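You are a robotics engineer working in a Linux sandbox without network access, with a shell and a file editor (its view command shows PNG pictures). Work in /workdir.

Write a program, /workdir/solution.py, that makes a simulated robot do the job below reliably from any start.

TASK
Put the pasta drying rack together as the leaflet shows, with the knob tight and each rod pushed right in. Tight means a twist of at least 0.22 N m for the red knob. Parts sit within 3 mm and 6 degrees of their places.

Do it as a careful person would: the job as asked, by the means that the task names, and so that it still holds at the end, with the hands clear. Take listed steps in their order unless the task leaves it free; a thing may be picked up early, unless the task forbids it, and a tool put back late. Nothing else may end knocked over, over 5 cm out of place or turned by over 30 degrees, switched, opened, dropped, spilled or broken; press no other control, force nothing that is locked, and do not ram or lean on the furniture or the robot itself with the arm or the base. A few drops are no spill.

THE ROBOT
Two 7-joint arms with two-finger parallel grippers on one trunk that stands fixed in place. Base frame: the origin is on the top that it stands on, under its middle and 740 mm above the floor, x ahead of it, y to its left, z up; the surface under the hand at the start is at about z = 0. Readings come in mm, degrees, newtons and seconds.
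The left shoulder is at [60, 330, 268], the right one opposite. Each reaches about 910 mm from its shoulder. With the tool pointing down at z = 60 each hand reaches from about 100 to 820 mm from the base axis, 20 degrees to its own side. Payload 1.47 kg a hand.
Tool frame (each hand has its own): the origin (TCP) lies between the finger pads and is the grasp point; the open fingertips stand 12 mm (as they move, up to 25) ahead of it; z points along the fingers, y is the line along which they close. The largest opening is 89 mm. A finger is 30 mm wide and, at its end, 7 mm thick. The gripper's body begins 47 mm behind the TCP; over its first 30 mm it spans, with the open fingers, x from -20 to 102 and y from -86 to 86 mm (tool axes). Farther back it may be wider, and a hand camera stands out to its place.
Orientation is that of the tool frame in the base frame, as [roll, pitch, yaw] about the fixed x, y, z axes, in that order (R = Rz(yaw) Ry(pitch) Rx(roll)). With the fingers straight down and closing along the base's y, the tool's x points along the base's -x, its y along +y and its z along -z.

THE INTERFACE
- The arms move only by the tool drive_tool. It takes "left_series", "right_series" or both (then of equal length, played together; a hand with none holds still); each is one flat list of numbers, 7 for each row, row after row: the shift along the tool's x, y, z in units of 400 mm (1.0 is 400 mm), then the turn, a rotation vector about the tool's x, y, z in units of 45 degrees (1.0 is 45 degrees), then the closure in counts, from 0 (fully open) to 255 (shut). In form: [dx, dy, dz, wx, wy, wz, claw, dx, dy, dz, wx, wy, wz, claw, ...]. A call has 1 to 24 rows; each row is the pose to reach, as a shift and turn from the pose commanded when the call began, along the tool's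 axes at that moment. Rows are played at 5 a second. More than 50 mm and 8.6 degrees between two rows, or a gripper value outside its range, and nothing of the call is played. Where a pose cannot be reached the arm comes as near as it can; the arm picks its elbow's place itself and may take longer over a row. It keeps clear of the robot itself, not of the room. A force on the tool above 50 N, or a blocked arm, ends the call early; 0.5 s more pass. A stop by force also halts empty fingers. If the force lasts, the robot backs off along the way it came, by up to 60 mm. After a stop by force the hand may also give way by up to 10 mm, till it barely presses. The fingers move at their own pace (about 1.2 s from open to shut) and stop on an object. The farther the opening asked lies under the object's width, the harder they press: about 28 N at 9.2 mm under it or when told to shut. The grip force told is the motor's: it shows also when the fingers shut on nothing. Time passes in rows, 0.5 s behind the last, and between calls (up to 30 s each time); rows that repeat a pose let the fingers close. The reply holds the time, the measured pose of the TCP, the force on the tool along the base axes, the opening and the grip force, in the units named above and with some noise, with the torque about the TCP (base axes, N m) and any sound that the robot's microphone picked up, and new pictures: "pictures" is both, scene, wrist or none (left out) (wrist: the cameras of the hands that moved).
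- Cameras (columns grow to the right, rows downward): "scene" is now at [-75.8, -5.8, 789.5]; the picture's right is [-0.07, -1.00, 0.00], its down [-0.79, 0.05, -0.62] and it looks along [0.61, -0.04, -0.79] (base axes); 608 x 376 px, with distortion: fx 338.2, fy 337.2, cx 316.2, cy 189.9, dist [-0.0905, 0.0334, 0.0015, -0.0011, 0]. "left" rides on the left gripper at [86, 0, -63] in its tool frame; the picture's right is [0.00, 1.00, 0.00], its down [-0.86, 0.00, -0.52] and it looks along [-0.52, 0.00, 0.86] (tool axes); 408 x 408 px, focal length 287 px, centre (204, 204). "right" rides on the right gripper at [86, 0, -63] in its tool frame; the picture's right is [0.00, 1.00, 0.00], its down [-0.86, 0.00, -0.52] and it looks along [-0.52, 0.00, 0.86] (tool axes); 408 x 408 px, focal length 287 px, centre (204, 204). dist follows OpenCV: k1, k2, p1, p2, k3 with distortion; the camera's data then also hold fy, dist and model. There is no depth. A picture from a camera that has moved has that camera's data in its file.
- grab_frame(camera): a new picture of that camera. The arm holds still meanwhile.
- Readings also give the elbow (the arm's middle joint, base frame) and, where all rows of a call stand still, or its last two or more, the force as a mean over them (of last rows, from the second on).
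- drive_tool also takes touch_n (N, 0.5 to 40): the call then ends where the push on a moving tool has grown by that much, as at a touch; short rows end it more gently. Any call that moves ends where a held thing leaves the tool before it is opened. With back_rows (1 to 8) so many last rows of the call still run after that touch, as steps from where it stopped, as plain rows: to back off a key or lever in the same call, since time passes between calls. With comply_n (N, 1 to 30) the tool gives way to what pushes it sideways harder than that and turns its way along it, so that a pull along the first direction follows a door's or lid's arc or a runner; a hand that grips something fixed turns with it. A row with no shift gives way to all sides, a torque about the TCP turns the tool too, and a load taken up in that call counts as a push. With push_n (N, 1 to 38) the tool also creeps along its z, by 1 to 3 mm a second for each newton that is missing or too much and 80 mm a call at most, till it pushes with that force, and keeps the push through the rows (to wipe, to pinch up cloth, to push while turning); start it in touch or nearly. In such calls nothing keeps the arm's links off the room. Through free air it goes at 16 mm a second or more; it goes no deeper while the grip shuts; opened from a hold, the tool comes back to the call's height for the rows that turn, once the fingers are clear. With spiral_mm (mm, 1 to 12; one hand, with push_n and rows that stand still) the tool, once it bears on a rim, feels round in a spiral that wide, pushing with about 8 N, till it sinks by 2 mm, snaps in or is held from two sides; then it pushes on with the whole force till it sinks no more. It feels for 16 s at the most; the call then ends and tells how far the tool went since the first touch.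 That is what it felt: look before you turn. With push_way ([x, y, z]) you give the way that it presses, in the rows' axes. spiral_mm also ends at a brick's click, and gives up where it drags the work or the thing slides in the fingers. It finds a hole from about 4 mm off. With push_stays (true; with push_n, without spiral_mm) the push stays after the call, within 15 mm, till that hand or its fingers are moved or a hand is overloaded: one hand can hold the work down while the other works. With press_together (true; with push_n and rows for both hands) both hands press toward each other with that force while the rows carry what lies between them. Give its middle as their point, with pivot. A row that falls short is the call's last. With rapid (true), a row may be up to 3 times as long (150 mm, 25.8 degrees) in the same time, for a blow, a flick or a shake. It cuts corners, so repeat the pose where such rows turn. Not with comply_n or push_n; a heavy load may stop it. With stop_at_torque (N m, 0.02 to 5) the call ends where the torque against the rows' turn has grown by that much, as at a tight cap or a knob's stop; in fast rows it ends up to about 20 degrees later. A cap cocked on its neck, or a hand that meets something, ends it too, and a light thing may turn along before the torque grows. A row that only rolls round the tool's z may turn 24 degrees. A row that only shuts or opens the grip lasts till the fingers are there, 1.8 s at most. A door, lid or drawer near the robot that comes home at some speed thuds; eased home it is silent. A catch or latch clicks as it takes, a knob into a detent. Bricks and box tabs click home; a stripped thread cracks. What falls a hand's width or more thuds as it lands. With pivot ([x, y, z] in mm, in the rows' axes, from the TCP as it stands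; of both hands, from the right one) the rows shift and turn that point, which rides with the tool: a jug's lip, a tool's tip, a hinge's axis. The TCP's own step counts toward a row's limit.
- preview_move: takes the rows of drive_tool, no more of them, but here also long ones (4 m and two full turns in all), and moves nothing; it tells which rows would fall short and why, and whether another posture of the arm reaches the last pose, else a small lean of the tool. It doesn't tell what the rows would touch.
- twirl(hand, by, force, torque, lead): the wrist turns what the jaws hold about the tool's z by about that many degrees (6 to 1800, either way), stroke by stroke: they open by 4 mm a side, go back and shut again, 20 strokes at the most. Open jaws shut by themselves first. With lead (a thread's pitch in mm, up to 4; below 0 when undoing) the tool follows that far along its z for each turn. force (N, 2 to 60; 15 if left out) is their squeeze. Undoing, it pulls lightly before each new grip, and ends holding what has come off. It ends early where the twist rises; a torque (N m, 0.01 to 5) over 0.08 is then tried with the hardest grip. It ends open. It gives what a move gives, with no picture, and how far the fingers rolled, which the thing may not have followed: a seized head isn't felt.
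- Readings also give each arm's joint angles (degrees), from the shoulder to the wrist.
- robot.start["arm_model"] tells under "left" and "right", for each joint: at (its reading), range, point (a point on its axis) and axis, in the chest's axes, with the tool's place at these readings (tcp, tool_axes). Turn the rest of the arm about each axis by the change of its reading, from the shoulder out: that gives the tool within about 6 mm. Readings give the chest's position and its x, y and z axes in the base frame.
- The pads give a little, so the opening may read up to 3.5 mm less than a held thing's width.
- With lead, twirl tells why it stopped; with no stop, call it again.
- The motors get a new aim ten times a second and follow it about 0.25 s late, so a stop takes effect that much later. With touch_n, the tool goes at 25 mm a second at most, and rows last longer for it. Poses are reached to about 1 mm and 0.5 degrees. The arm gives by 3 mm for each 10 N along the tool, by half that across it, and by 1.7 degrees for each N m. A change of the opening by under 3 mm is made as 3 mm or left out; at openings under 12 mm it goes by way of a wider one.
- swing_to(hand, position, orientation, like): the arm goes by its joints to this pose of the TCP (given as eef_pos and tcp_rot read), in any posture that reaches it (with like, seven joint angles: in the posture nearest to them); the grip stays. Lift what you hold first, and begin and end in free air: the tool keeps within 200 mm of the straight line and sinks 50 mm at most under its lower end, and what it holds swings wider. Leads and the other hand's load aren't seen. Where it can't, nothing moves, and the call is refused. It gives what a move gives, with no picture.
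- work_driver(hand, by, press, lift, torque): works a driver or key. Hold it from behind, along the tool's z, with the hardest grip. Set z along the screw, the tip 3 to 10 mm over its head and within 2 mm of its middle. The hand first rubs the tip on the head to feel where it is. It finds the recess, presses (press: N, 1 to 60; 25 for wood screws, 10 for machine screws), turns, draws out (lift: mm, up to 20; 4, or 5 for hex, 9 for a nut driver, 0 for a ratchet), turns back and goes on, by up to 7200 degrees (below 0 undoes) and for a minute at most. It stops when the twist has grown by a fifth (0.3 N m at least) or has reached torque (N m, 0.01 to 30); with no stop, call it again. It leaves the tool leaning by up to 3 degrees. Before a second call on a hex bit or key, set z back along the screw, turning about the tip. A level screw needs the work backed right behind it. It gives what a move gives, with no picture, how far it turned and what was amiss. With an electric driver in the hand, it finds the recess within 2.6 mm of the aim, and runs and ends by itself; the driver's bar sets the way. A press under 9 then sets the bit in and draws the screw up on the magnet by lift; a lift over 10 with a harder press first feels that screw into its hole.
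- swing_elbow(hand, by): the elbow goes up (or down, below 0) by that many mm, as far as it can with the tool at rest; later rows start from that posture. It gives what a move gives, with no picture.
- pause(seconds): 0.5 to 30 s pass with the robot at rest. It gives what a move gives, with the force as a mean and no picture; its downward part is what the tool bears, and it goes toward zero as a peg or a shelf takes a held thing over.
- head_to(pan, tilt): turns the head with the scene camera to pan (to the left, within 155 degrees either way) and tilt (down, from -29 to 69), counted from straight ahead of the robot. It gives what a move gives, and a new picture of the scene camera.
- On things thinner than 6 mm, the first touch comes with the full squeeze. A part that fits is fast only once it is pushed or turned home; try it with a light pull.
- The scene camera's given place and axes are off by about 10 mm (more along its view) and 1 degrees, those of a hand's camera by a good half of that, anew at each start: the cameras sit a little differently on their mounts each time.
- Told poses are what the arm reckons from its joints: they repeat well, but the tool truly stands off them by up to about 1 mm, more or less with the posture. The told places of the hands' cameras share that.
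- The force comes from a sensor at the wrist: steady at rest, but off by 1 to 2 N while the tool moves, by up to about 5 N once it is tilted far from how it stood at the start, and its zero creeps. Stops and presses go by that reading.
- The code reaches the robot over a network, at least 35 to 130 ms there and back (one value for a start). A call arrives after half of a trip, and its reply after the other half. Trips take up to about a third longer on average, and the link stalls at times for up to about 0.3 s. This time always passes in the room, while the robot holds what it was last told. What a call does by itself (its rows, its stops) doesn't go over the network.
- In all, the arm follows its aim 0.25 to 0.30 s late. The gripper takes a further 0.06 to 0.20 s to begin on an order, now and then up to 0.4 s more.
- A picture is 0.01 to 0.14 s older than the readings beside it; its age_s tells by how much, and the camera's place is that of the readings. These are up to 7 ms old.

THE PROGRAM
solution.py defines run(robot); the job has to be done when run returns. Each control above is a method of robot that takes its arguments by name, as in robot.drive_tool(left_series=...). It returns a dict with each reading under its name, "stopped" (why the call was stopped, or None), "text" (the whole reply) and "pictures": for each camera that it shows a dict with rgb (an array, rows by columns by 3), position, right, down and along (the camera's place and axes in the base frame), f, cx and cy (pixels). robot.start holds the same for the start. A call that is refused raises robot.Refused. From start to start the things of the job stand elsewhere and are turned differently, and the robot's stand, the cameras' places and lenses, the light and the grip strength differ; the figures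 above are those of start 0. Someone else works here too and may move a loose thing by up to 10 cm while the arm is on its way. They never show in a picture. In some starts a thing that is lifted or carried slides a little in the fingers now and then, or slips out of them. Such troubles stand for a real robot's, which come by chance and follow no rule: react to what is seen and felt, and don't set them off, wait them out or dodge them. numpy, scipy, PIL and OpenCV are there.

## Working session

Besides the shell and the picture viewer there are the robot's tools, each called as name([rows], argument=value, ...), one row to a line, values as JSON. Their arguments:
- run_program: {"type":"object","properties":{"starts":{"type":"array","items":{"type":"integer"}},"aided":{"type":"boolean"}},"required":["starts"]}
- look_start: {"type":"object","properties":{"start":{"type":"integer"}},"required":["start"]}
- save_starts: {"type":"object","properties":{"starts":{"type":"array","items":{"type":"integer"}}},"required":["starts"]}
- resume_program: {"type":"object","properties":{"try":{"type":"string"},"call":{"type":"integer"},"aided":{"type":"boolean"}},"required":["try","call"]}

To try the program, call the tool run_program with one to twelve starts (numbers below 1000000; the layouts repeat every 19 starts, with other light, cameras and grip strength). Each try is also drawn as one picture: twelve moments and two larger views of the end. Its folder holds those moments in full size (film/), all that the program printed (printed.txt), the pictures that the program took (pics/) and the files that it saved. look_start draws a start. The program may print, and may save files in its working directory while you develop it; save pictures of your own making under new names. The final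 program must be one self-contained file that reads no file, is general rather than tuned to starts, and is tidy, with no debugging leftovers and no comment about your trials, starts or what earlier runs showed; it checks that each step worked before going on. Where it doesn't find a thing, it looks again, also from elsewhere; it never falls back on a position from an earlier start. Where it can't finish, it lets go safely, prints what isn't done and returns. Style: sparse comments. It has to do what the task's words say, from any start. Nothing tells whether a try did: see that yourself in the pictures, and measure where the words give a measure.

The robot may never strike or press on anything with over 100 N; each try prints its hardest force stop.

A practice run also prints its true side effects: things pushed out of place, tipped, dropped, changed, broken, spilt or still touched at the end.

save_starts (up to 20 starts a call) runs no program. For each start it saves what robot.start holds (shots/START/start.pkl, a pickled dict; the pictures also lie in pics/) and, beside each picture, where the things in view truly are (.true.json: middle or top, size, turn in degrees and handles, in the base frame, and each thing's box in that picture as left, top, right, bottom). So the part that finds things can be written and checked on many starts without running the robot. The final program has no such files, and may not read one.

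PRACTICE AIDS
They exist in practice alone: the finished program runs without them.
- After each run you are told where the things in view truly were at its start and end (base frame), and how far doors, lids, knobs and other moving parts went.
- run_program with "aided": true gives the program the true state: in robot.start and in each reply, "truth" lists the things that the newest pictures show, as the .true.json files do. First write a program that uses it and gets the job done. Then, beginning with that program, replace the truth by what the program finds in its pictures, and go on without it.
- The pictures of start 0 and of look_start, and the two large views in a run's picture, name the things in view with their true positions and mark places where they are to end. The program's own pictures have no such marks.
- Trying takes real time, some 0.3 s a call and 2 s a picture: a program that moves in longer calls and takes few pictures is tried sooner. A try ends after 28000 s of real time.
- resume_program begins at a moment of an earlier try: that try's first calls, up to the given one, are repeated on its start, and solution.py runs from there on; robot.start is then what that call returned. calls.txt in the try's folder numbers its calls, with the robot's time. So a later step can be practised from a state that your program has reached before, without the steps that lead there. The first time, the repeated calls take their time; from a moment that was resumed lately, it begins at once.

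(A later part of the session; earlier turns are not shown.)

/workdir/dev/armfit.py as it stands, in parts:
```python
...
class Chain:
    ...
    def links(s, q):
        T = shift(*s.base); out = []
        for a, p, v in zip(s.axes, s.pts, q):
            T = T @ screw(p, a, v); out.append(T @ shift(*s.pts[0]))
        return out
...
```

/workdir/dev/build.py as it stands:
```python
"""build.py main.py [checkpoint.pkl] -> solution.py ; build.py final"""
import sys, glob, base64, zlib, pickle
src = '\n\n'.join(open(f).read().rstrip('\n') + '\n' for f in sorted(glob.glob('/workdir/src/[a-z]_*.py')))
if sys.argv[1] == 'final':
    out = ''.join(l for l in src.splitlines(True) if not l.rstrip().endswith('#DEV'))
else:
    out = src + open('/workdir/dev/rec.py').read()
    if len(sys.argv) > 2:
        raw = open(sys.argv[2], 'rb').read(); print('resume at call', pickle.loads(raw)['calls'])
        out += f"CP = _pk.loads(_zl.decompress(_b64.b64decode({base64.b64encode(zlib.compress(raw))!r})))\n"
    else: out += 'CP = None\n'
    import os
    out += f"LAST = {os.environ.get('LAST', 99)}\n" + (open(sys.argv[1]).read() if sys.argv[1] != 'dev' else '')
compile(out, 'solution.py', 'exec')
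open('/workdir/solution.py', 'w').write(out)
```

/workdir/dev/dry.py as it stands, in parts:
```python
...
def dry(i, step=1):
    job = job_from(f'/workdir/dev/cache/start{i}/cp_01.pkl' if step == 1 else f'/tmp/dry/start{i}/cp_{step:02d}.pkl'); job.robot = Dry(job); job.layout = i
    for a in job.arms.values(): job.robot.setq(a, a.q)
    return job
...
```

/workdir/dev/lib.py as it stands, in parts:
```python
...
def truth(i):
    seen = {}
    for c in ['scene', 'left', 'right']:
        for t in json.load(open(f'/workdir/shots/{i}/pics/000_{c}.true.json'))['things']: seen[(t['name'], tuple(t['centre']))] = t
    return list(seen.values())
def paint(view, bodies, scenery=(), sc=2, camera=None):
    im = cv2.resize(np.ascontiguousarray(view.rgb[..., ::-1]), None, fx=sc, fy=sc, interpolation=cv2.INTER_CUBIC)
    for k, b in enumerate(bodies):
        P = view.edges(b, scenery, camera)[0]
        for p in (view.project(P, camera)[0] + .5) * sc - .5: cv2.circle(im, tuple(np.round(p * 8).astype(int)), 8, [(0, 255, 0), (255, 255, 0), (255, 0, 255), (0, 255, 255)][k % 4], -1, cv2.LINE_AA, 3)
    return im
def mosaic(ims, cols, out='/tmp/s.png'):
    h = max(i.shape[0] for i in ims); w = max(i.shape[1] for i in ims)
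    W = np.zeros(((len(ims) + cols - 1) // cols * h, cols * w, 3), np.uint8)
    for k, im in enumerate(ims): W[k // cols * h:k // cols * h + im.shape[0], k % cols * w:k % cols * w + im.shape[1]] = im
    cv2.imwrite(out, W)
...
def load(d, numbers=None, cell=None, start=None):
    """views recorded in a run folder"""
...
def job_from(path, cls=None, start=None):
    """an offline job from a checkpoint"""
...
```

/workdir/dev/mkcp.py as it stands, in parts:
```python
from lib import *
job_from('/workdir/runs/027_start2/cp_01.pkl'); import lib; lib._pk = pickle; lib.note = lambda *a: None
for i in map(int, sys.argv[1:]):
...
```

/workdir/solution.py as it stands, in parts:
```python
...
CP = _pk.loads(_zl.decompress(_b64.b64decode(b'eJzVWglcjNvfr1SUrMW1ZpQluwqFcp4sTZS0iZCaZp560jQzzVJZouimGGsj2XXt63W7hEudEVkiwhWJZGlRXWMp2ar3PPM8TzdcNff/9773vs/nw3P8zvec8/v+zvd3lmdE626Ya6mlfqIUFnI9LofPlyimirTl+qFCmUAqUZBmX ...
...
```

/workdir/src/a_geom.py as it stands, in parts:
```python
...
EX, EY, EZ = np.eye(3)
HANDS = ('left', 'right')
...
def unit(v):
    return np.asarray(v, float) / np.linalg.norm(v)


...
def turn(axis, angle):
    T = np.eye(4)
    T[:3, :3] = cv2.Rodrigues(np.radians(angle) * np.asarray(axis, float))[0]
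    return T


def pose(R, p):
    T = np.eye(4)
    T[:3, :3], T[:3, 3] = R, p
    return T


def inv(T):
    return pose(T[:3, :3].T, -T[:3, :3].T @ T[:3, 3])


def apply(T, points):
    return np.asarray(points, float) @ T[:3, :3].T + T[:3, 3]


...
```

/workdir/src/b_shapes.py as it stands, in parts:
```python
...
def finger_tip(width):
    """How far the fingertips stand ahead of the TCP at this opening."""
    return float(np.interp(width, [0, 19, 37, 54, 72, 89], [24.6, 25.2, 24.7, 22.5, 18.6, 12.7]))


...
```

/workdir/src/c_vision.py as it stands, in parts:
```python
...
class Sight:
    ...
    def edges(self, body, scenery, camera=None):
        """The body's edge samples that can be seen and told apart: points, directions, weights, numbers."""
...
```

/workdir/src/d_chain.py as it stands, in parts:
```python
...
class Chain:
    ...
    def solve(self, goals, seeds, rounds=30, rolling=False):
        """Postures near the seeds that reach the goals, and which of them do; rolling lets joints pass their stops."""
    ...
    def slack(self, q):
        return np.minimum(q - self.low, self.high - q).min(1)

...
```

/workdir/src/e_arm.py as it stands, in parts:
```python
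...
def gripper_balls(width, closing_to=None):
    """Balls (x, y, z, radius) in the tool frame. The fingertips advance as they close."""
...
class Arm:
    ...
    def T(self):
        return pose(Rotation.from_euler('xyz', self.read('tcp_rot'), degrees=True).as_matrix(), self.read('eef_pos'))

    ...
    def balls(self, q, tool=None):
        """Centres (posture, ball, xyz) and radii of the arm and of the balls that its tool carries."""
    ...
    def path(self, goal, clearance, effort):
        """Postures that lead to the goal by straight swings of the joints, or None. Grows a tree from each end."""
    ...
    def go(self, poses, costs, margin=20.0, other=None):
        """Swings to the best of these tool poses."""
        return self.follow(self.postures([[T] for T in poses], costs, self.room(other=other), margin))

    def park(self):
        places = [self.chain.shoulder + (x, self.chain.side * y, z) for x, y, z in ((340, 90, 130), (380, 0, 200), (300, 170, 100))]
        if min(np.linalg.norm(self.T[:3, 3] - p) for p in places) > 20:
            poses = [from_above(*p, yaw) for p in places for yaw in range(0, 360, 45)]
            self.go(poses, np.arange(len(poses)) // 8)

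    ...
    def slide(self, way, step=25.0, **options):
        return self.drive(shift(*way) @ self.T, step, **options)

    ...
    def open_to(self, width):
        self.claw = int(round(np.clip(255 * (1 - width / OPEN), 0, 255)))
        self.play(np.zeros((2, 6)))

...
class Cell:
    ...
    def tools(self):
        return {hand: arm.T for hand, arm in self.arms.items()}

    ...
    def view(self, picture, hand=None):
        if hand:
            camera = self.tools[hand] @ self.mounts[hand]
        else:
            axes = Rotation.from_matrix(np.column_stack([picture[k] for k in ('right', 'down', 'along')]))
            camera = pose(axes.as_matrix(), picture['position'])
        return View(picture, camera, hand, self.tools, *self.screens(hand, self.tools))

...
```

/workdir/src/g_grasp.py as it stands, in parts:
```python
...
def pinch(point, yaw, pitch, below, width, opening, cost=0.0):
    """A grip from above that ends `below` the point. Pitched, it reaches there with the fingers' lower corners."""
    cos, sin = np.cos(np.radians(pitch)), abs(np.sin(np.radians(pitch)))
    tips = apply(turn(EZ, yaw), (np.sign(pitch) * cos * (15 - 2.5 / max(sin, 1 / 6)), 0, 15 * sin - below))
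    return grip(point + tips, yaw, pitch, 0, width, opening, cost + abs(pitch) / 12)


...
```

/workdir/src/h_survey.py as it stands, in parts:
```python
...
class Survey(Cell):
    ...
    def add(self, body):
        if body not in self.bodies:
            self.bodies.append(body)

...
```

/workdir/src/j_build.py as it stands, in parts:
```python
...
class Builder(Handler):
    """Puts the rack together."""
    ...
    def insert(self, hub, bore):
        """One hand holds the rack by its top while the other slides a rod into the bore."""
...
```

```bash
cd /workdir/dev; cat > /tmp/p13.py <<'E'
import sys; sys.path.insert(0, '/workdir/dev')
from dry import *
job = dry(13, 4)
part = job.parts['pale hub']; arm = job.arms['right']; ch = arm.chain
print(ch.low, ch.high, ch.axes, ch.points, ch.tool)
room = arm.room(gripper_balls(56, 34), [part], [])
rng = np.random.default_rng(0)
for pitch in (25, 32, 40, 48, 55, 65, -25, -40, -55):
  res = []
  for yaw in (0, 180) if True else ():
    g = pinch((0, 0, 32), yaw, pitch, 5, 34, 56); T = part.T @ g.T
    q = rng.uniform(np.maximum(ch.low, -180), np.minimum(ch.high, 180), (600, 7))
    q = ch.solve(T, q, 25, True)[0]; q, ok = ch.solve(T, q, 20); ok &= ch.slack(q) > 7
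    q = q[ok]
    if len(q):
        c = room(q)
        for k in np.argsort(-c)[:3]: print(pitch, yaw, len(q), f'{c[k]:.1f}', q[k], 'elbow', apply(ch.links(q[k])[0, 3], ch.points[3]))
E
OMP_NUM_THREADS=1 python3 /tmp/p13.py
```

```text
[-175. -116. -175.   -3. -175.  -95. -175.] [175. 118. 175. 181. 175. 178. 175.] [[ 0.  0.  1.]
 [-0.  1.  0.]
 [ 0.  0.  1.]
 [-0.  1.  0.]
 [ 0. -0.  1.]
 [ 0.  1.  0.]
 [ 0. -0.  1.]] [[   0.      0.      0.  ]
 [   0.      0.      0.  ]
 [   0.04   -0.05  293.01]
 [  52.5     0.    293.05]
 [ -24.96   -0.06  635.57]
 [ -24.96   -0.06  635.57]
 [-100.95   -0.01  732.57]] [[  -1.     -0.      0.   -100.97]
 [   0.     -1.     -0.      0.02]
 [   0.     -0.      1.    882.37]
 [   0.      0.      0.      1.  ]]
25 0 254 -9.9 [-166.93  -73.62  150.49   40.77   34.53   45.61  -10.09] elbow [ 352.25 -288.59  306.72]
25 0 254 -10.3 [-166.7   -73.78  149.74   40.7    35.39   45.79  -10.33] elbow [ 352.22 -287.99  306.25]
25 0 254 -10.5 [-166.63  -73.83  149.51   40.67   35.66   45.85  -10.4 ] elbow [ 352.22 -287.8   306.1 ]
32 0 199 10.2 [-167.35  -65.01  161.66   58.41   26.58   27.28  -11.79] elbow [ 343.28 -283.21  346.61]
32 0 199 8.1 [-165.46  -65.75  158.05   57.98   31.71   28.25  -14.11] elbow [ 342.88 -276.77  343.9 ]
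32 0 199 6.2 [-164.05  -66.41  155.24   57.63   35.58   29.09  -15.77] elbow [ 342.56 -271.99  341.54]
40 0 189 18.3 [-167.99  -61.52  167.03   68.87   28.91   11.29  -17.36] elbow [ 338.22 -282.73  362.73]
40 0 189 18.0 [-167.6   -61.63  166.47   68.75   30.09   11.48  -18.08] elbow [ 338.12 -281.29  362.29]
40 0 189 17.7 [ 167.03  -63.32 -159.21   66.63  -48.25   15.5    31.97] elbow [ 340.81 -375.44  355.73]
48 0 180 18.6 [ 167.9   -62.91 -165.4    68.28  -70.5     4.43   56.66] elbow [ 340.49 -376.47  356.21]
48 0 180 14.8 [ 164.16  -64.2  -158.67   67.44  -78.31    7.81   59.25] elbow [ 339.51 -389.37  351.48]
48 0 180 12.9 [-162.75  -63.38  163.95   68.79   66.79    3.06  -50.14] elbow [ 336.05 -259.39  354.18]
55 0 226 13.7 [ 165.07  -64.94 -160.79   63.31 -113.96    4.42   95.59] elbow [ 341.23 -387.04  347.21]
55 0 226 11.1 [ 164.11  -65.17 -159.07   63.65 -114.31    5.24   94.55] elbow [ 340.73 -390.32  346.55]
55 0 226 7.2 [-160.79  -65.84  161.2    61.99  112.99    1.47  -93.13] elbow [ 337.21 -251.18  342.55]
65 0 239 15.6 [ 165.    -63.05 -156.78   66.95 -161.45   13.92  141.22] elbow [ 338.79 -383.19  357.8 ]
65 0 239 15.4 [ 164.82  -63.11 -156.53   66.99 -161.35   13.98  140.89] elbow [ 338.73 -383.85  357.6 ]
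65 0 239 15.4 [ 164.79  -63.11 -156.49   67.   -161.33   13.99  140.83] elbow [ 338.72 -383.96  357.56]
-25 180 172 -13.7 [-165.01  -75.13  143.87   40.04   42.04   47.32  167.98] elbow [ 352.08 -283.72  302.17]
-25 180 172 -14.4 [-164.66  -75.43  142.59   39.91   43.47   47.66  167.64] elbow [ 352.05 -282.86  301.28]
-25 180 172 -14.7 [-164.51  -75.57  142.02   39.85   44.11   47.82  167.49] elbow [ 352.03 -282.49  300.88]
-40 180 194 18.2 [-167.91  -61.55  166.93   68.83   29.1    11.33  162.54] elbow [ 338.21 -282.46  362.62]
-40 180 194 17.4 [ 166.75  -63.45 -158.7    66.52  -49.     15.73 -147.67] elbow [ 340.81 -376.43  355.23]
-40 180 194 16.8 [ 166.16  -63.71 -157.66   66.33  -50.55   16.19 -146.95] elbow [ 340.75 -378.54  354.25]
-55 180 259 0.7 [ 160.86  -66.19 -153.17   64.75 -115.64    8.08  -88.94] elbow [ 338.92 -401.63  343.44]
-55 180 259 0.7 [ 166.18  -64.71 -162.78   62.91 -113.55    3.49  -83.22] elbow [ 341.81 -383.22  347.82]
-55 180 259 0.7 [ 162.43  -65.65 -156.02   64.22 -114.95    6.7   -87.28] elbow [ 339.82 -396.13  345.12]
```

```bash
cd /workdir/dev; cat > /tmp/p13.py <<'E'
import sys; sys.path.insert(0, '/workdir/dev')
from dry import *
job = dry(13, 4)
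part = job.parts['pale hub']; arm = job.arms['right']; ch = arm.chain
room = arm.room(gripper_balls(56, 34), [part], [])
tree = cKDTree(apply(job.leaflet.T, job.leaflet.shape.skin))
rng = np.random.default_rng(0)
for pitch in (40, 48, 55, 65):
  for yaw in (-30, -15, 0, 15, 30):
    g = pinch((0, 0, 32), yaw, pitch, 5, 34, 56); T = part.T @ g.T
    q = rng.uniform(np.maximum(ch.low, -180), np.minimum(ch.high, 180), (300, 7))
    q = ch.solve(T, q, 25, True)[0]; q, ok = ch.solve(T, q, 20); ok &= (ch.slack(q) > 7) & (q[:, 1] > 0)
    q = q[ok]
    if len(q):
        c = room(q)
        for k in np.argsort(-c)[:1]:
            cen, rad = arm.balls(q[k], gripper_balls(56)[:0]); d = tree.query(cen[0])[0] - rad
            print(pitch, yaw, len(q), f'{c[k]:.1f}', q[k], 'ball', ch.balls[d.argmin()], f'{d.min():.1f}')
print(np.c_[ch.balls][:10])
E
OMP_NUM_THREADS=1 python3 /tmp/p13.py; cat /tmp/d2.txt
```

```text
40 -30 54 -4.6 [ 11.07  64.26 -10.56  58.8  -31.4   28.05  62.59] ball [ 1.    0.   72.   66.67 52.  ] 5.4
40 -15 63 -1.0 [ 15.13  62.44 -18.57  68.03  -0.52  13.51  26.54] ball [ 1.    0.   72.   66.67 52.  ] 9.0
40 0 57 -1.2 [ 13.16  61.83 -14.62  68.54  32.32  11.85 -19.42] ball [ 1.    0.   72.   66.67 52.  ] 8.8
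40 15 64 -2.6 [ 13.11  63.1  -18.73  63.78  59.98  23.05 -55.49] ball [ 1.    0.   72.   66.67 52.  ] 7.4
40 30 52 -6.6 [  4.5   64.12 -10.44  58.03  56.06  32.77 -69.83] ball [ 1.    0.   72.   66.67 52.  ] 3.4
48 -30 56 -1.7 [ 15.64  63.07 -18.1   65.02 -44.16  20.25  79.58] ball [  1.   0.  72. 100.  52.] 8.3
48 -15 57 0.3 [ 16.65  62.02 -22.81  74.   -21.38   1.38  49.17] ball [  1.   0.  72. 100.  52.] 10.3
48 0 63 -1.2 [ 15.25  62.69 -12.73  69.65  61.35   1.35 -47.33] ball [ 1.    0.   72.   66.67 52.  ] 8.8
48 15 63 -1.3 [ 16.66  62.97 -22.57  66.78  88.57  20.22 -79.49] ball [  1.   0.  72. 100.  52.] 8.7
48 30 56 -4.4 [  7.64  62.83 -15.73  63.08  80.73  32.18 -89.27] ball [ 1.    0.   72.   66.67 52.  ] 5.6
55 -30 50 -1.0 [ 14.73  62.3  -15.7   66.17 -69.28  21.17 101.94] ball [ 1.    0.   72.   66.67 52.  ] 9.0
55 -15 53 -1.8 [ 15.06  63.11 -26.03  67.58 -76.92  -0.23 105.17] ball [  1.   0.  72. 100.  52.] 8.2
55 0 89 -3.9 [  6.01  61.93  -9.38  79.38 -13.89 -16.95  20.49] ball [ 1.    0.   72.   66.67 52.  ] 6.1
55 15 59 -0.3 [  15.46   61.96  -20.1    68.12  110.24   19.2  -102.12] ball [ 1.    0.   72.   66.67 52.  ] 9.7
55 30 57 -3.4 [  12.61   63.62  -25.49   66.64  103.7    38.04 -103.63] ball [ 1.    0.   72.   66.67 52.  ] 6.6
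65 -30 46 -0.5 [ 16.09  62.44 -14.37  67.73 -95.02  27.49 126.47] ball [  1.   0.  72. 100.  52.] 9.5
65 -15 62 -0.5 [  14.22   61.55  -18.14   66.95 -126.56   12.83  150.17] ball [ 1.    0.   72.   66.67 52.  ] 9.5
65 0 72 -2.7 [  20.73   64.22  -25.96   65.61  166.56   11.93 -142.58] ball [  1.   0.  72. 100.  52.] 7.3
65 15 66 0.6 [  14.71   60.81  -20.66   72.34  138.02   26.64 -129.2 ] ball [ 1.    0.   72.   66.67 52.  ] 10.6
65 30 42 -3.3 [  11.2    63.12  -24.36   70.95  121.19   43.58 -120.65] ball [ 1.    0.   72.   66.67 52.  ] 6.7
[[  1.     0.    72.     0.    52.  ]
 [  1.     0.    72.    33.33  52.  ]
 [  1.     0.    72.    66.67  52.  ]
 [  1.     0.    72.   100.    52.  ]
 [  1.     0.    40.   120.    52.  ]
 [  1.     0.    20.   127.5   52.  ]
 [  1.     0.     0.   135.    52.  ]
 [  1.     0.     0.   165.    52.  ]
 [  1.     0.     0.   200.    52.  ]
 [  2.    15.     0.   230.    52.  ]]
11 left 0 calls 412 swing 9140 cpu 101 site [474.34 133.87] 45
10 left 0 calls 429 swing 8428 cpu 96 site [475.03  44.3 ] -33
12 left 0 calls 417 swing 7418 cpu 92 site [477.57  36.53] 45
14 left 0 calls 418 swing 6848 cpu 90 site [459.41 -69.08] 42
15 left 0 calls 425 swing 7452 cpu 96 site [480.86 -41.6 ] -132
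```

```bash
cd /workdir; ls runs/002_start0 runs/004_start2 | head -60; grep -n -i "stopped\|blocked" runs/002_start0/*.txt runs/004_start2/*.txt | cut -c1-260 | head -20
```

```text
runs/002_start0:
calls.txt
film.png
leaf0.pkl
leaf0.png
leaf1.pkl
leaf1.png
leaf2.pkl
leaf2.png
leaf3.pkl
leaf3.png
printed.txt
solution.py

runs/004_start2:
arch_obl.pkl
arch_obl.png
arch_top.pkl
arch_top.png
calls.txt
dark_top.pkl
dark_top.png
film.png
foot_side.pkl
foot_side.png
foot_top.pkl
foot_top.png
foot_top2.pkl
foot_top2.png
hubs_obl.pkl
hubs_obl.png
knob_obl.pkl
knob_obl.png
pale_top.pkl
pale_top.png
post_a.pkl
post_a.png
post_b.pkl
post_b.png
post_end_b.pkl
post_end_b.png
post_obl_a.pkl
post_obl_a.png
post_obl_b.pkl
post_obl_b.png
printed.txt
rods_obl.pkl
rods_obl.png
rods_side.pkl
rods_side.png
rods_top.pkl
rods_top.png
small_obl.pkl
small_obl.png
solution.py
washer_obl.pkl
washer_obl.png
runs/002_start0/printed.txt:45:stopped (left hand): the arm was blocked (upper arm on something outside); the commanded pose is now the measured one
runs/002_start0/printed.txt:69:stopped (left hand): the arm was blocked (upper arm on something outside); the commanded pose is now the measured one
runs/002_start0/printed.txt:95:stopped (left hand): the arm was blocked (upper arm on something outside); the commanded pose is now the measured one
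runs/002_start0/printed.txt:119:stopped (left hand): the arm was blocked (upper arm on something outside); the commanded pose is now the measured one
runs/004_start2/printed.txt:16:foot_top [589.  68. 116.] stopped (left hand): the arm was blocked (upper arm on something outside); the commanded pose is now the measured one [14.0, 62.6, 33.2, 38.0, -21.2, 109.7, -149.2]
runs/004_start2/printed.txt:17:foot_top2 [589.  68.  64.] stopped (left hand): the arm was blocked (upper arm on something outside); the commanded pose is now the measured one [12.6, 64.7, 33.4, 38.6, -19.5, 107.4, -149.2]
```

```bash
cd /workdir; grep -n "left_joint" runs/002_start0/printed.txt | cut -c1-200; cd dev; python3 - <<'E'
from lib import *
import re
for lay, qs in ((2, [[14.0, 62.6, 33.2, 38.0, -21.2, 109.7, -149.2], [12.6, 64.7, 33.4, 38.6, -19.5, 107.4, -149.2]]),
                (0, [eval(l.split(':', 1)[1]) for l in open('/workdir/runs/002_start0/printed.txt') if l.startswith('left_joint')])):
    job = job_from(f'/workdir/dev/cache/start{lay}/cp_01.pkl'); arm = job.arms['left']
    tree = cKDTree(apply(job.leaflet.T, job.leaflet.shape.skin))
    for q in qs:
        cen, rad = arm.balls(np.array(q), gripper_balls(56)[:0]); d = tree.query(cen[0])[0] - rad
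        print(lay, q, arm.chain.balls[d.argmin()], f'{d.min():.1f}', job.leaflet.T[:3,3])
E
```

```text
8:left_joint angles: [40.7, -7.6, -11.8, 117.8, -1.7, 69.7, -150.4]
29:left_joint angles: [-10.2, 58.8, 40.0, 74.4, 13.4, 133.9, -134.9]
53:left_joint angles: [-9.7, 58.7, 40.2, 73.5, 13.8, 133.9, -134.2]
79:left_joint angles: [-9.0, 58.9, 40.3, 72.3, 13.6, 133.1, -133.7]
103:left_joint angles: [-13.1, 59.1, 44.9, 75.4, 4.5, 126.6, -137.4]
2 [14.0, 62.6, 33.2, 38.0, -21.2, 109.7, -149.2] [  1.   0. -72. 100.  52.] 19.3 [302.96 -11.51  -0.12]
2 [12.6, 64.7, 33.4, 38.6, -19.5, 107.4, -149.2] [  1.   0. -72. 100.  52.] 16.1 [302.96 -11.51  -0.12]
0 [40.7, -7.6, -11.8, 117.8, -1.7, 69.7, -150.4] [  1.   0. -72.   0.  52.] 112.7 [331.83  52.7    0.25]
0 [-10.2, 58.8, 40.0, 74.4, 13.4, 133.9, -134.9] [  1.   0. -72. 100.  52.] 16.5 [331.83  52.7    0.25]
0 [-9.7, 58.7, 40.2, 73.5, 13.8, 133.9, -134.2] [  1.   0. -72. 100.  52.] 16.8 [331.83  52.7    0.25]
0 [-9.0, 58.9, 40.3, 72.3, 13.6, 133.1, -133.7] [  1.   0. -72. 100.  52.] 16.6 [331.83  52.7    0.25]
0 [-13.1, 59.1, 44.9, 75.4, 4.5, 126.6, -137.4] [  1.     0.   -72.    66.67  52.  ] 14.4 [331.83  52.7    0.25]
```

```bash
cd /workdir; sed -n 22,75p runs/002_start0/printed.txt | cut -c1-220; cat runs/002_start0/solution.py | head -70; cat runs/002_start0/calls.txt | cut -c1-200; ls dev
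```

```text
[386.66849449 150.         204.24383165] t: 4.3
left_eef_pos: [384.9, 144.9, 204.5]
left_tcp_rot: [149.8, -87.3, -149.9]
left_contact_force: [-0.8, -3.7, 1.6]
left_ft_torque: [0.04, -0.25, -0.57]
left_width: 88.8
left_finger_force: 0.0
left_joint angles: [-10.2, 58.8, 40.0, 74.4, 13.4, 133.9, -134.9]
left_elbow: [333.0, 345.0, 385.0]
right_eef_pos: [400.6, -398.9, 329.9]
right_tcp_rot: [179.8, 0.0, -179.9]
right_contact_force: [0.0, 0.0, 0.0]
right_ft_torque: [0.0, -0.02, 0.0]
right_width: 88.8
right_finger_force: 0.1
right_joint angles: [52.9, -41.7, -44.7, 123.0, -27.8, 89.4, -163.4]
right_elbow: [-11.1, -485.0, 511.9]
the left upper arm leant on something, up to 58 N
chest position: [-0.0, 0.1, 267.9]
chest axes: [[1.0, 0.0001, 0.0004], [-0.0001, 1.0, 0.0004], [-0.0004, -0.0004, 1.0]]
head pan, tilt: [-3.9, 52.0]
hardest press of base, trunk or arm so far: 58 N
stops so far: 1
stopped (left hand): the arm was blocked (upper arm on something outside); the commanded pose is now the measured one
[386.66849449  30.         204.24383165] t: 5.3
left_eef_pos: [386.8, 139.7, 207.9]
left_tcp_rot: [152.8, -86.7, -152.8]
left_contact_force: [-0.5, -2.6, 2.7]
left_ft_torque: [0.04, -0.36, -0.45]
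left_width: 88.8
left_finger_force: 0.0
left_joint angles: [-9.7, 58.7, 40.2, 73.5, 13.8, 133.9, -134.2]
left_elbow: [333.0, 342.0, 386.0]
right_eef_pos: [400.4, -399.1, 329.8]
right_tcp_rot: [179.8, 0.0, -179.9]
right_contact_force: [-0.1, 0.0, 0.1]
right_ft_torque: [0.0, -0.01, 0.0]
right_width: 88.8
right_finger_force: 0.1
right_joint angles: [52.8, -41.7, -44.7, 123.0, -27.8, 89.4, -163.4]
right_elbow: [-12.0, -485.1, 512.2]
the left upper arm leant on something, up to 56 N
chest position: [-0.1, 0.0, 267.9]
chest axes: [[1.0, -0.0001, 0.0004], [0.0001, 1.0, 0.0004], [-0.0004, -0.0004, 1.0]]
head pan, tilt: [-3.9, 52.0]
hardest press of base, trunk or arm so far: 58 N
stops so far: 2
stopped (left hand): the arm was blocked (upper arm on something outside); the commanded pose is now the measured one
refused it found no way there; nothing moved
refused it found no way there; nothing moved
[399.35859605  30.         161.4440449 ] t: 6.3
left_eef_pos: [390.9, 132.9, 206.4]
left_tcp_rot: [160.0, -85.2, -159.7]
left_contact_force: [-1.1, -3.7, 1.8]
import numpy as np, cv2, pickle
from scipy.spatial.transform import Rotation as Rot

def unit(v):
    v = np.asarray(v, float); return v / np.linalg.norm(v)
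def rpy(R): return Rot.from_matrix(R).as_euler('xyz', degrees=True)
def frame(z, x):
    z = unit(z); x = np.asarray(x, float); x = unit(x - z * (x @ z))
    return np.column_stack([x, np.cross(z, x), z])
def Rz(a): return Rot.from_euler('z', a, degrees=True).as_matrix()
def down(yaw): return Rz(yaw) @ np.diag([-1., 1., -1.])
CAM_P = np.array([86., 0, -63])
CAM_R = np.column_stack([[0, 1, 0], [-.8555, 0, -.5178], [-.5178, 0, .8555]])
def cam_pose(pos, along, dn):
    along = unit(along); dn = np.asarray(dn, float); dn = unit(dn - along * (dn @ along))
    C = np.column_stack([np.cross(dn, along), dn, along])
    R = C @ CAM_R.T
    R = Rot.from_matrix(R).as_matrix()
    return np.asarray(pos, float) - R @ CAM_P, R

class Bot:
    def __init__(s, robot):
        s.r = robot; s.last = robot.start; s.claw = {'left': 0, 'right': 0}; s.n = 0
    def pose(s, h):
        return np.array(s.last[h + '_eef_pos'], float), Rot.from_euler('xyz', s.last[h + '_tcp_rot'], degrees=True).as_matrix()
    def call(s, name, **k):
        out = getattr(s.r, name)(**k)
        if 'left_eef_pos' in out or 'right_eef_pos' in out:
            s.last = {**s.last, **out}
        return out
    def swing(s, h, p, R, **k):
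        return s.call('swing_to', hand=h, position=[float(v) for v in p], orientation=[float(v) for v in rpy(R)], **k)
    def move(s, h, p, R=None, step=40, astep=8, claw=None, hold=0, **k):
        p0, R0 = s.pose(h)
        if R is None: R = R0
        if claw is not None: s.claw[h] = claw
        d = R0.T @ (np.asarray(p, float) - p0); w = Rot.from_matrix(R0.T @ R).as_rotvec(degrees=True)
        n = max(1, int(np.ceil(max(np.linalg.norm(d) / step, np.linalg.norm(w) / astep))))
        m = min(n, 24 - hold)
        rows = []
        for i in list(range(1, m + 1)) + [m] * hold:
            rows += list(d * i / n / 400) + list(w * i / n / 45) + [s.claw[h]]
        out = s.call('drive_tool', **{h + '_series': [float(v) for v in rows]}, **k)
        if m < n and not out['stopped']: return s.move(h, p, R, step, astep, None, hold, **k)
        return out
    def snap(s, cam, name):
        out = s.r.grab_frame(camera=cam)
        pic = out['pictures'][cam]
        cv2.imwrite(name + '.png', pic['rgb'][..., ::-1])
        pickle.dump({'pic': pic, 'truth': out.get('truth'), 'last': {k: v for k, v in s.last.items() if k not in ('pictures', 'truth')}}, open(name + '.pkl', 'wb'))
        return pic
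def run(robot):
    b = Bot(robot)
    print(b.swing('right', [400, -400, 330], down(0))['text'])
    k = 0
    for pos, al in [([560, 30, 330], [-1, 0, -.6]), ([450, 150, 290], [-1, 0, -.6]), ([450, 30, 290], [-1, 0, -.6]), ([450, -90, 290], [-1, 0, -.6]),
                    ([440, -90, 260], [-1, 0, -1]), ([440, 30, 260], [-1, 0, -1]), ([440, 150, 260], [-1, 0, -1])]:
        p, R = cam_pose(pos, al, [0, 0, -1])
        try:
            o = b.swing('left', p, R)
            print(p, o['text'])
        except robot.Refused as e:
            print('refused', e); continue
        b.snap('left', f'leaf{k}'); k += 1
1 2.0 s swing_to
2 4.3 s swing_to
3 4.4 s grab_frame
4 5.3 s swing_to
5 5.3 s grab_frame
6 6.3 s swing_to
7 6.4 s grab_frame
8 7.9 s swing_to
9 7.9 s grab_frame
armfit.py
base.py
build.py
cache
dry.py
eng.py
leaf.pkl
lib.py
m1.py
m2.py
m3.py
measure.py
mkcp.py
ov.py
rec.py
sheet.py
t1.py
t2.py
t_cal.py
t_col.py
t_find.py
t_leaf.py
t_row.py
t_tray.py
```

```bash
cd /workdir/dev; cat armfit.py | head -30; python3 - <<'E'
from lib import *
for lay, qs in ((2, [[14.0, 62.6, 33.2, 38.0, -21.2, 109.7, -149.2], [12.6, 64.7, 33.4, 38.6, -19.5, 107.4, -149.2]]),
                (0, [eval(l.split(':', 1)[1]) for l in open('/workdir/runs/002_start0/printed.txt') if l.startswith('left_joint')][1:])):
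    job = job_from(f'/workdir/dev/cache/start{lay}/cp_01.pkl'); arm = job.arms['left']
    edge = apply(job.leaflet.T, [(-155, y, 255) for y in np.linspace(-215, 215, 87)])
    for q in qs:
        L = arm.chain.links(np.array(q))[0]
        P = apply(inv(L[1]), edge[::-1])
        print(lay, q, 'corner', edge[-1], 'in link', P[0], 'dir', unit(P[1] - P[0]))
print([t for t in truth(0) if 'leaf' in t['name']])
print([t for t in truth(2) if 'leaf' in t['name']])
print({t['name'] for t in truth(0)})
E
sed -n 1,30p /workdir/runs/004_start2/printed.txt | cut -c1-200
```

```text
from eng import *
import pickle
def screw(point, axis, ang): return shift(*point) @ turn(axis, ang) @ shift(*-np.array(point))
class Chain:
    def __init__(s, start, h):
        m = start['arm_model'][h]; s.base = np.array(start['chest position'])
        s.axes = []; s.pts = []; T = np.eye(4)
        for a, p, q in zip(m['axis'], m['point'], m['at']):
            a = T[:3, :3] @ unit(a); p = apply(T, p)
            s.axes.append(a); s.pts.append(p); T = screw(p, a, -q) @ T
        s.tool = T @ pose(np.array(m['tool_axes']).T, m['tcp'])
    def links(s, q):
        T = shift(*s.base); out = []
        for a, p, v in zip(s.axes, s.pts, q):
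            T = T @ screw(p, a, v); out.append(T @ shift(*s.pts[0]))
        return out
BALLS = [(0, (0, 0, -200), (0, 0, 0), 52), (0, (0, -5, 0), (0, 30, 0), 54), (1, (0, 85, 0), (0, 85, 100), 50), (1, (0, 85, 100), (0, 0, 135), 52), (1, (0, 0, 135), (0, 0, 200), 52),
         (2, (0, 0, 200), (52, 0, 293), 52), (3, (52, -75, 293), (-10, -75, 350), 48), (3, (-10, -75, 350), (-25, 0, 400), 48), (3, (-25, 0, 400), (-25, 0, 530), 45), (4, (-25, 0, 530), (-25, -55, 570), 36), (4, (-25, -55, 570), (-25, -55, 635), 36),
         (5, (-25, 0, 635), (-101, 0, 625), 46), (5, (-101, 0, 625), (-101, 0, 730), 43), (6, (-101, 0, 730), (-101, 0, 800), 43)]
def proj(p, P):
    C = np.column_stack([p['right'], p['down'], p['along']]); Q = (P - p['position']) @ C
    K = np.array([[p['f'], 0, p['cx']], [0, p.get('fy', p['f']), p['cy']], [0, 0, 1]])
    ok = (Q[:, 2] > 30) & (np.hypot(Q[:, 0], Q[:, 1]) < 1.6 * Q[:, 2])
    return cv2.projectPoints(Q, np.zeros(3), np.zeros(3), K, np.array(p.get('dist', np.zeros(5)), float))[0][:, 0], ok
rng = np.random.default_rng(0); S = rng.normal(size=(300, 3)); S /= np.linalg.norm(S, axis=1)[:, None]
def overlay(p, L, chains, balls=BALLS, sc=1.5):
    im = cv2.resize(p['rgb'][..., ::-1], None, fx=sc, fy=sc)
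    for h, c in chains.items():
        Ts = c.links(L[h + '_joint angles'])
        for k, a, b, r in balls:
2 [14.0, 62.6, 33.2, 38.0, -21.2, 109.7, -149.2] corner [152.17 206.43 254.9 ] in link [ 66.54 -97.6   99.91] dir [ 0.1  -0.97  0.2 ]
2 [12.6, 64.7, 33.4, 38.6, -19.5, 107.4, -149.2] corner [152.17 206.43 254.9 ] in link [  61.8  -100.49  100.09] dir [ 0.09 -0.98  0.18]
0 [-10.2, 58.8, 40.0, 74.4, 13.4, 133.9, -134.9] corner [179.98 269.81 255.35] in link [ 66.38 -80.58  85.37] dir [-0.1  -0.98 -0.16]
0 [-9.7, 58.7, 40.2, 73.5, 13.8, 133.9, -134.2] corner [179.98 269.81 255.35] in link [ 66.89 -79.64  85.85] dir [-0.09 -0.98 -0.16]
0 [-9.0, 58.9, 40.3, 72.3, 13.6, 133.1, -133.7] corner [179.98 269.81 255.35] in link [ 67.09 -78.32  86.91] dir [-0.09 -0.99 -0.15]
0 [-13.1, 59.1, 44.9, 75.4, 4.5, 126.6, -137.4] corner [179.98 269.81 255.35] in link [ 63.76 -85.91  82.1 ] dir [-0.12 -0.97 -0.21]
[]
[]
{'dark hub', 'notched foot', 'arched foot', 'rack post', 'red collar', 'red knob', 'drying rod', 'pale hub', 'brass washer'}
arch_top [ 429. -280.  126.] None [118.3, -53.4, -97.0, 113.2, -36.3, 94.6, -139.1]
post_a [ 505. -170.  102.] None [146.9, -61.8, -107.5, 89.6, -37.7, 96.2, -133.9]
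post_b [ 505. -350.  102.] None [125.3, -59.7, -105.6, 94.9, -43.6, 100.7, -149.0]
dark_top [ 594. -275.   90.] None [151.9, -69.3, -112.5, 63.5, -45.8, 107.9, -150.0]
pale_top [ 594. -385.   90.] None [143.0, -68.9, -112.9, 62.9, -49.9, 110.2, -159.7]
small_top refused it found no way there; nothing moved
knob_top refused it found no way there; nothing moved
small_obl [ 624. -350.   97.] None [110.0, -55.3, -102.8, 117.4, -76.9, 50.7, -134.9]
knob_obl [ 636. -199.   95.] None [130.8, -53.9, -106.3, 114.3, -84.6, 51.2, -114.1]
hubs_obl [ 509. -330.  120.] None [85.9, -42.7, -86.0, 141.4, -70.8, 43.3, -131.0]
post_obl_a [ 449. -170.  116.] None [109.2, -33.6, -83.8, 139.9, -53.1, 48.9, -117.9]
post_obl_b [ 449. -370.  116.] None [71.3, -42.4, -77.8, 146.2, -57.0, 50.1, -145.6]
arch_obl [ 439. -280.  119.] None [19.3, 6.9, -13.2, 126.0, 4.0, 66.0, 3.9]
post_end_b [ 464. -419.  112.] None [-14.7, 4.4, -5.6, 132.3, 23.0, 52.6, 54.2]
washer_obl [ 638. -339.   82.] None [-14.3, 33.3, 6.6, 97.6, 24.5, 55.7, 66.3]
foot_top [589.  68. 116.] stopped (left hand): the arm was blocked (upper arm on something outside); the commanded pose is now the measured one [14.0, 62.6, 33.2, 38.0, -21.2, 109.7, -149.2]
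foot_top2 [589.  68.  64.] stopped (left hand): the arm was blocked (upper arm on something outside); the commanded pose is now the measured one [12.6, 64.7, 33.4, 38.6, -19.5, 107.4, -149.2]
foot_side [555. 119.  98.] None [37.8, 23.3, -24.5, 113.1, 44.2, 51.6, 67.1]
rods_top [481. 315.  79.] None [52.2, 47.6, -62.6, 103.5, 33.9, 88.7, 154.8]
rods_side [434. 366. 113.] None [0.6, -4.1, -17.3, 143.3, 30.6, 48.9, 58.3]
rods_obl [464. 315. 121.] None [-62.6, -23.9, 68.4, 149.9, 42.2, 31.6, 151.7]
```

View /workdir/runs/002_start0/film.png

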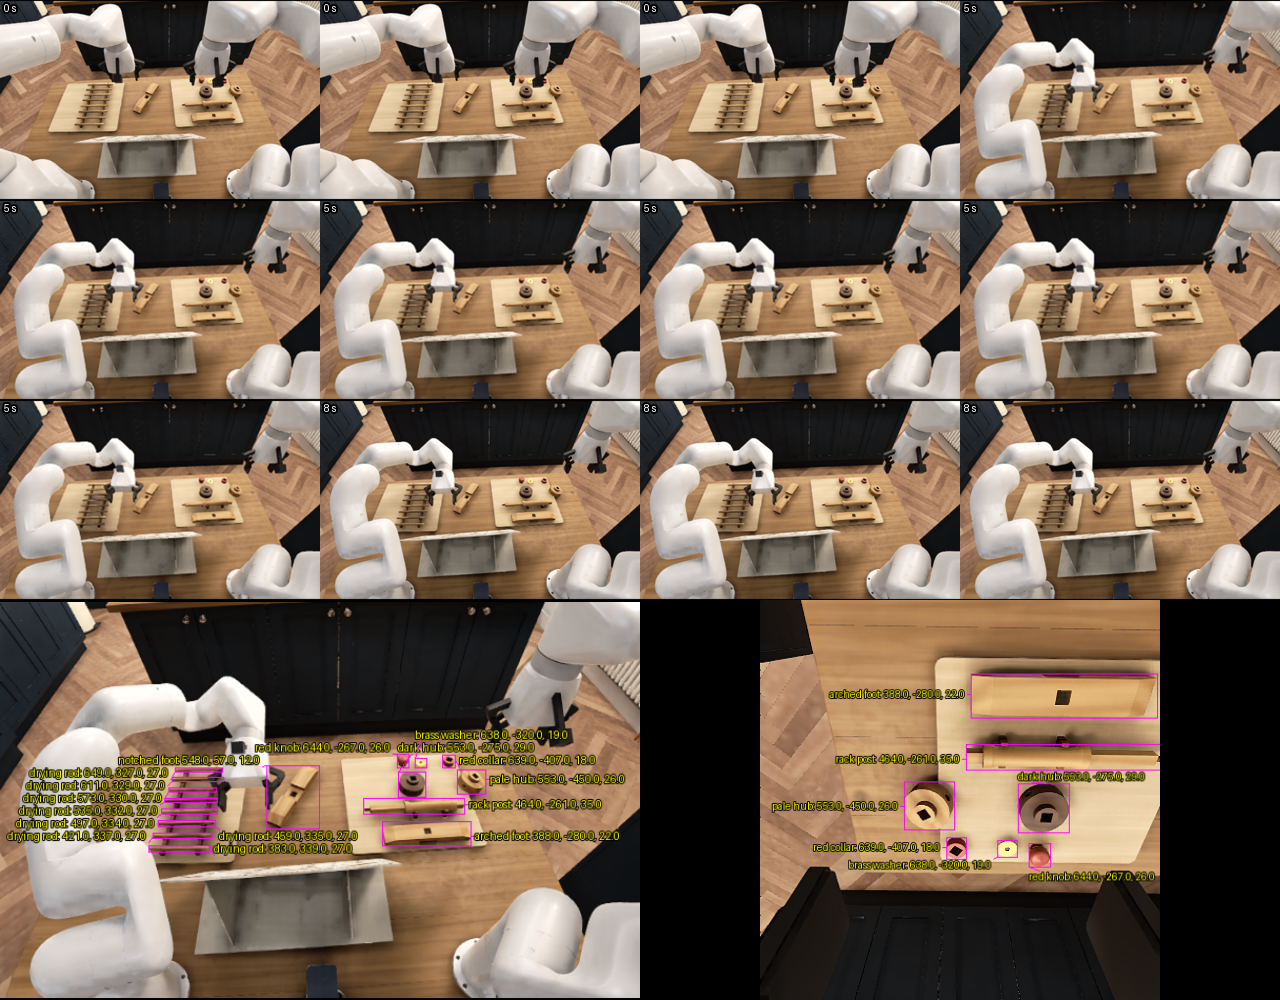

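```bash
cd /workdir; cat > dev/m4.py <<'E'
def run(robot):
    job = Builder(robot)
    L = [v for n, v in CP['bodies'] if n == 'leaflet'][0]
    job.leaflet.T = L.get('T', L.get('place')); job.add(job.leaflet)
    arm = job.arms['left']; arm.open_to(0); job.arms['right'].park()
    T = job.leaflet.T
    for name, y, way in (('top', 150, (0, 0, -1)), ('slope', 150, unit((155, 0, -255))), ('end', 215, (0, -1, 0)), ('front', 150, unit((-255, 0, -155)))):
        way = T[:3, :3] @ way
        spot = apply(T, (-156, y, 255)) if name in ('top', 'slope') else apply(T, (-145, y, 240))
        z = way if name != 'end' else unit(way)
        poses = []
        for roll in range(0, 360, 45):
            x = unit(np.cross(z, (0.3, 0.2, 0.9) if abs(z[2]) < 0.9 else EY)); R = np.column_stack([x, np.cross(z, x), z])
            poses.append(pose(R, spot - 70 * z) @ turn(EZ, roll))
        try: arm.go(poses, np.zeros(8), 10)
        except Failed as e: print(name, e); continue
        s = arm.slide(60 * arm.T[:3, 2], 1.5, touch_n=2)
        print(name, s, 'tip in leaflet frame', apply(inv(T) @ arm.T, (0, 0, finger_tip(0))), (inv(T) @ arm.T)[:3, 0], arm.force)
        arm.slide(-50 * arm.T[:3, 2])
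E
python3 dev/build.py dev/m4.py dev/cache/start0/cp_01.pkl
```

```text
resume at call 29
```

run_program(starts=[0], aided=true)

```text
start 0: the program ran to its end; ended at 55 s after 21 calls; force stops 0; side effects: none; picture: runs/033_start0/film.png
truly, at the start (base frame, mm): notched foot middle [548.0, 57.0, 12.0], turned -29.0 degrees; arched foot middle [388.0, -280.0, 22.0], turned 90.0 degrees; rack post middle [464.0, -261.0, 35.0], turned -180.0 degrees; pale hub middle [553.0, -450.0, 26.0], turned -148.0 degrees; drying rod middle [649.0, 327.0, 27.0], turned -3.0 degrees; drying rod middle [611.0, 329.0, 27.0], turned -3.0 degrees; drying rod middle [573.0, 330.0, 27.0], turned -3.0 degrees; drying rod middle [535.0, 332.0, 27.0], turned -3.0 degrees; red collar middle [639.0, -407.0, 18.0], turned -35.0 degrees; dark hub middle [553.0, -275.0, 29.0], turned 90.0 degrees; drying rod middle [497.0, 334.0, 27.0], turned -3.0 degrees; drying rod middle [459.0, 335.0, 27.0], turned -3.0 degrees; drying rod middle [421.0, 337.0, 27.0], turned -3.0 degrees; drying rod middle [383.0, 339.0, 27.0], turned -3.0 degrees; brass washer middle [638.0, -320.0, 19.0], turned 90.0 degrees; red knob middle [644.0, -267.0, 26.0], turned 100.0 degrees
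truly, at the end (base frame, mm): notched foot middle [548.0, 57.0, 12.0], turned -29.0 degrees; arched foot middle [388.0, -280.0, 22.0], turned 90.0 degrees; rack post middle [464.0, -261.0, 35.0], turned -180.0 degrees; pale hub middle [553.0, -450.0, 26.0], turned -148.0 degrees; drying rod middle [649.0, 327.0, 27.0], turned -3.0 degrees; drying rod middle [611.0, 329.0, 27.0], turned -3.0 degrees; drying rod middle [573.0, 330.0, 27.0], turned -3.0 degrees; drying rod middle [535.0, 332.0, 27.0], turned -3.0 degrees; red collar middle [639.0, -407.0, 18.0], turned -35.0 degrees; dark hub middle [553.0, -275.0, 29.0], turned 90.0 degrees; drying rod middle [497.0, 334.0, 27.0], turned -3.0 degrees; drying rod middle [459.0, 335.0, 27.0], turned -3.0 degrees; drying rod middle [421.0, 337.0, 27.0], turned -3.0 degrees; drying rod middle [383.0, 339.0, 27.0], turned -3.0 degrees; brass washer middle [638.0, -320.0, 19.0], turned 90.0 degrees; red knob middle [644.0, -267.0, 26.0], turned 100.0 degrees
top stopped in row 2 (left hand): the force on the tool changed by as much as was asked; the commanded pose now lies on the row's line, as far along as the tool got tip in leaflet frame [-156.21  149.72  264.86] [-1.   -0.01  0.  ] [-0.3  0.2  0.5]
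slope stopped in row 24 (left hand): the force on the tool changed by as much as was asked; the commanded pose now lies on the row's line, as far along as the tool got tip in leaflet frame [-162.16  149.74  265.79] [-0.75  0.49 -0.45] [-0.7 -0.5  0.1]
end None tip in leaflet frame [-144.    200.74  240.13] [0.32 0.   0.95] [-1.4 -1.9 -1.6]
front stopped in row 11 (left hand): the force on the tool changed by as much as was asked; the commanded pose now lies on the row's line, as far along as the tool got tip in leaflet frame [-148.84  149.79  237.83] [-0.16 -0.95  0.27] [-0.2 -1.5  1.3]
```

```bash
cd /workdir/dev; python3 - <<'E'
from lib import *
c, vs = load('/workdir/runs/027_start2', range(0, 16))
job = job_from('/workdir/runs/027_start2/cp_01.pkl')
ims = []
for v in vs:
    if v.hand: v.camera = v.tools[v.hand] @ job.mounts[v.hand]
    n = v.edges(job.leaflet, [])[2].sum()
    if n > 25: ims.append(paint(v, [job.leaflet], sc=1.5)); print(v.number, n)
mosaic(ims[:4], 2)
E
```

```text
0 117.25
```

View /tmp/s.png

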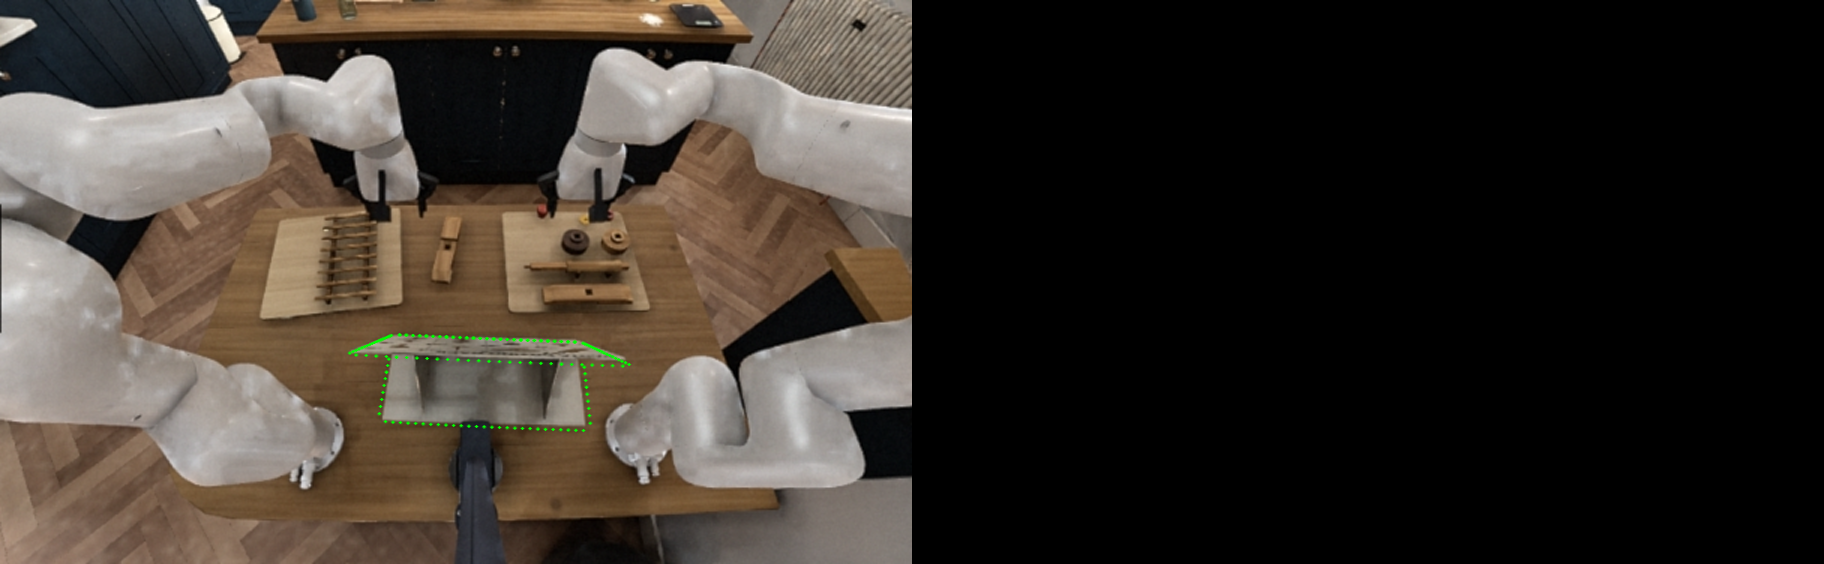

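```bash
cd /workdir/dev; ls ../runs/003_start0; python3 - <<'E'
from lib import *
job = job_from('/workdir/dev/cache/start0/cp_01.pkl')
ims = []
for f in sorted(glob.glob('/workdir/runs/003_start0/*.pkl')):
    r = pickle.load(open(f, 'rb')); job.state.update(r['last'])
    for h in HANDS:
        if np.linalg.norm(job.arms[h].T[:3,3] - r['pic']['position']) < 130: hand = h
    v = job.view(r['pic'], hand)
    ims.append(paint(v, [job.leaflet], sc=1.2))
mosaic(ims[:6], 3)
E
```

```text
calls.txt
film.png
leaf0.pkl
leaf0.png
leaf1.pkl
leaf1.png
leaf2.pkl
leaf2.png
leaf3.pkl
leaf3.png
leaf4.pkl
leaf4.png
leaf5.pkl
leaf5.png
printed.txt
solution.py
```

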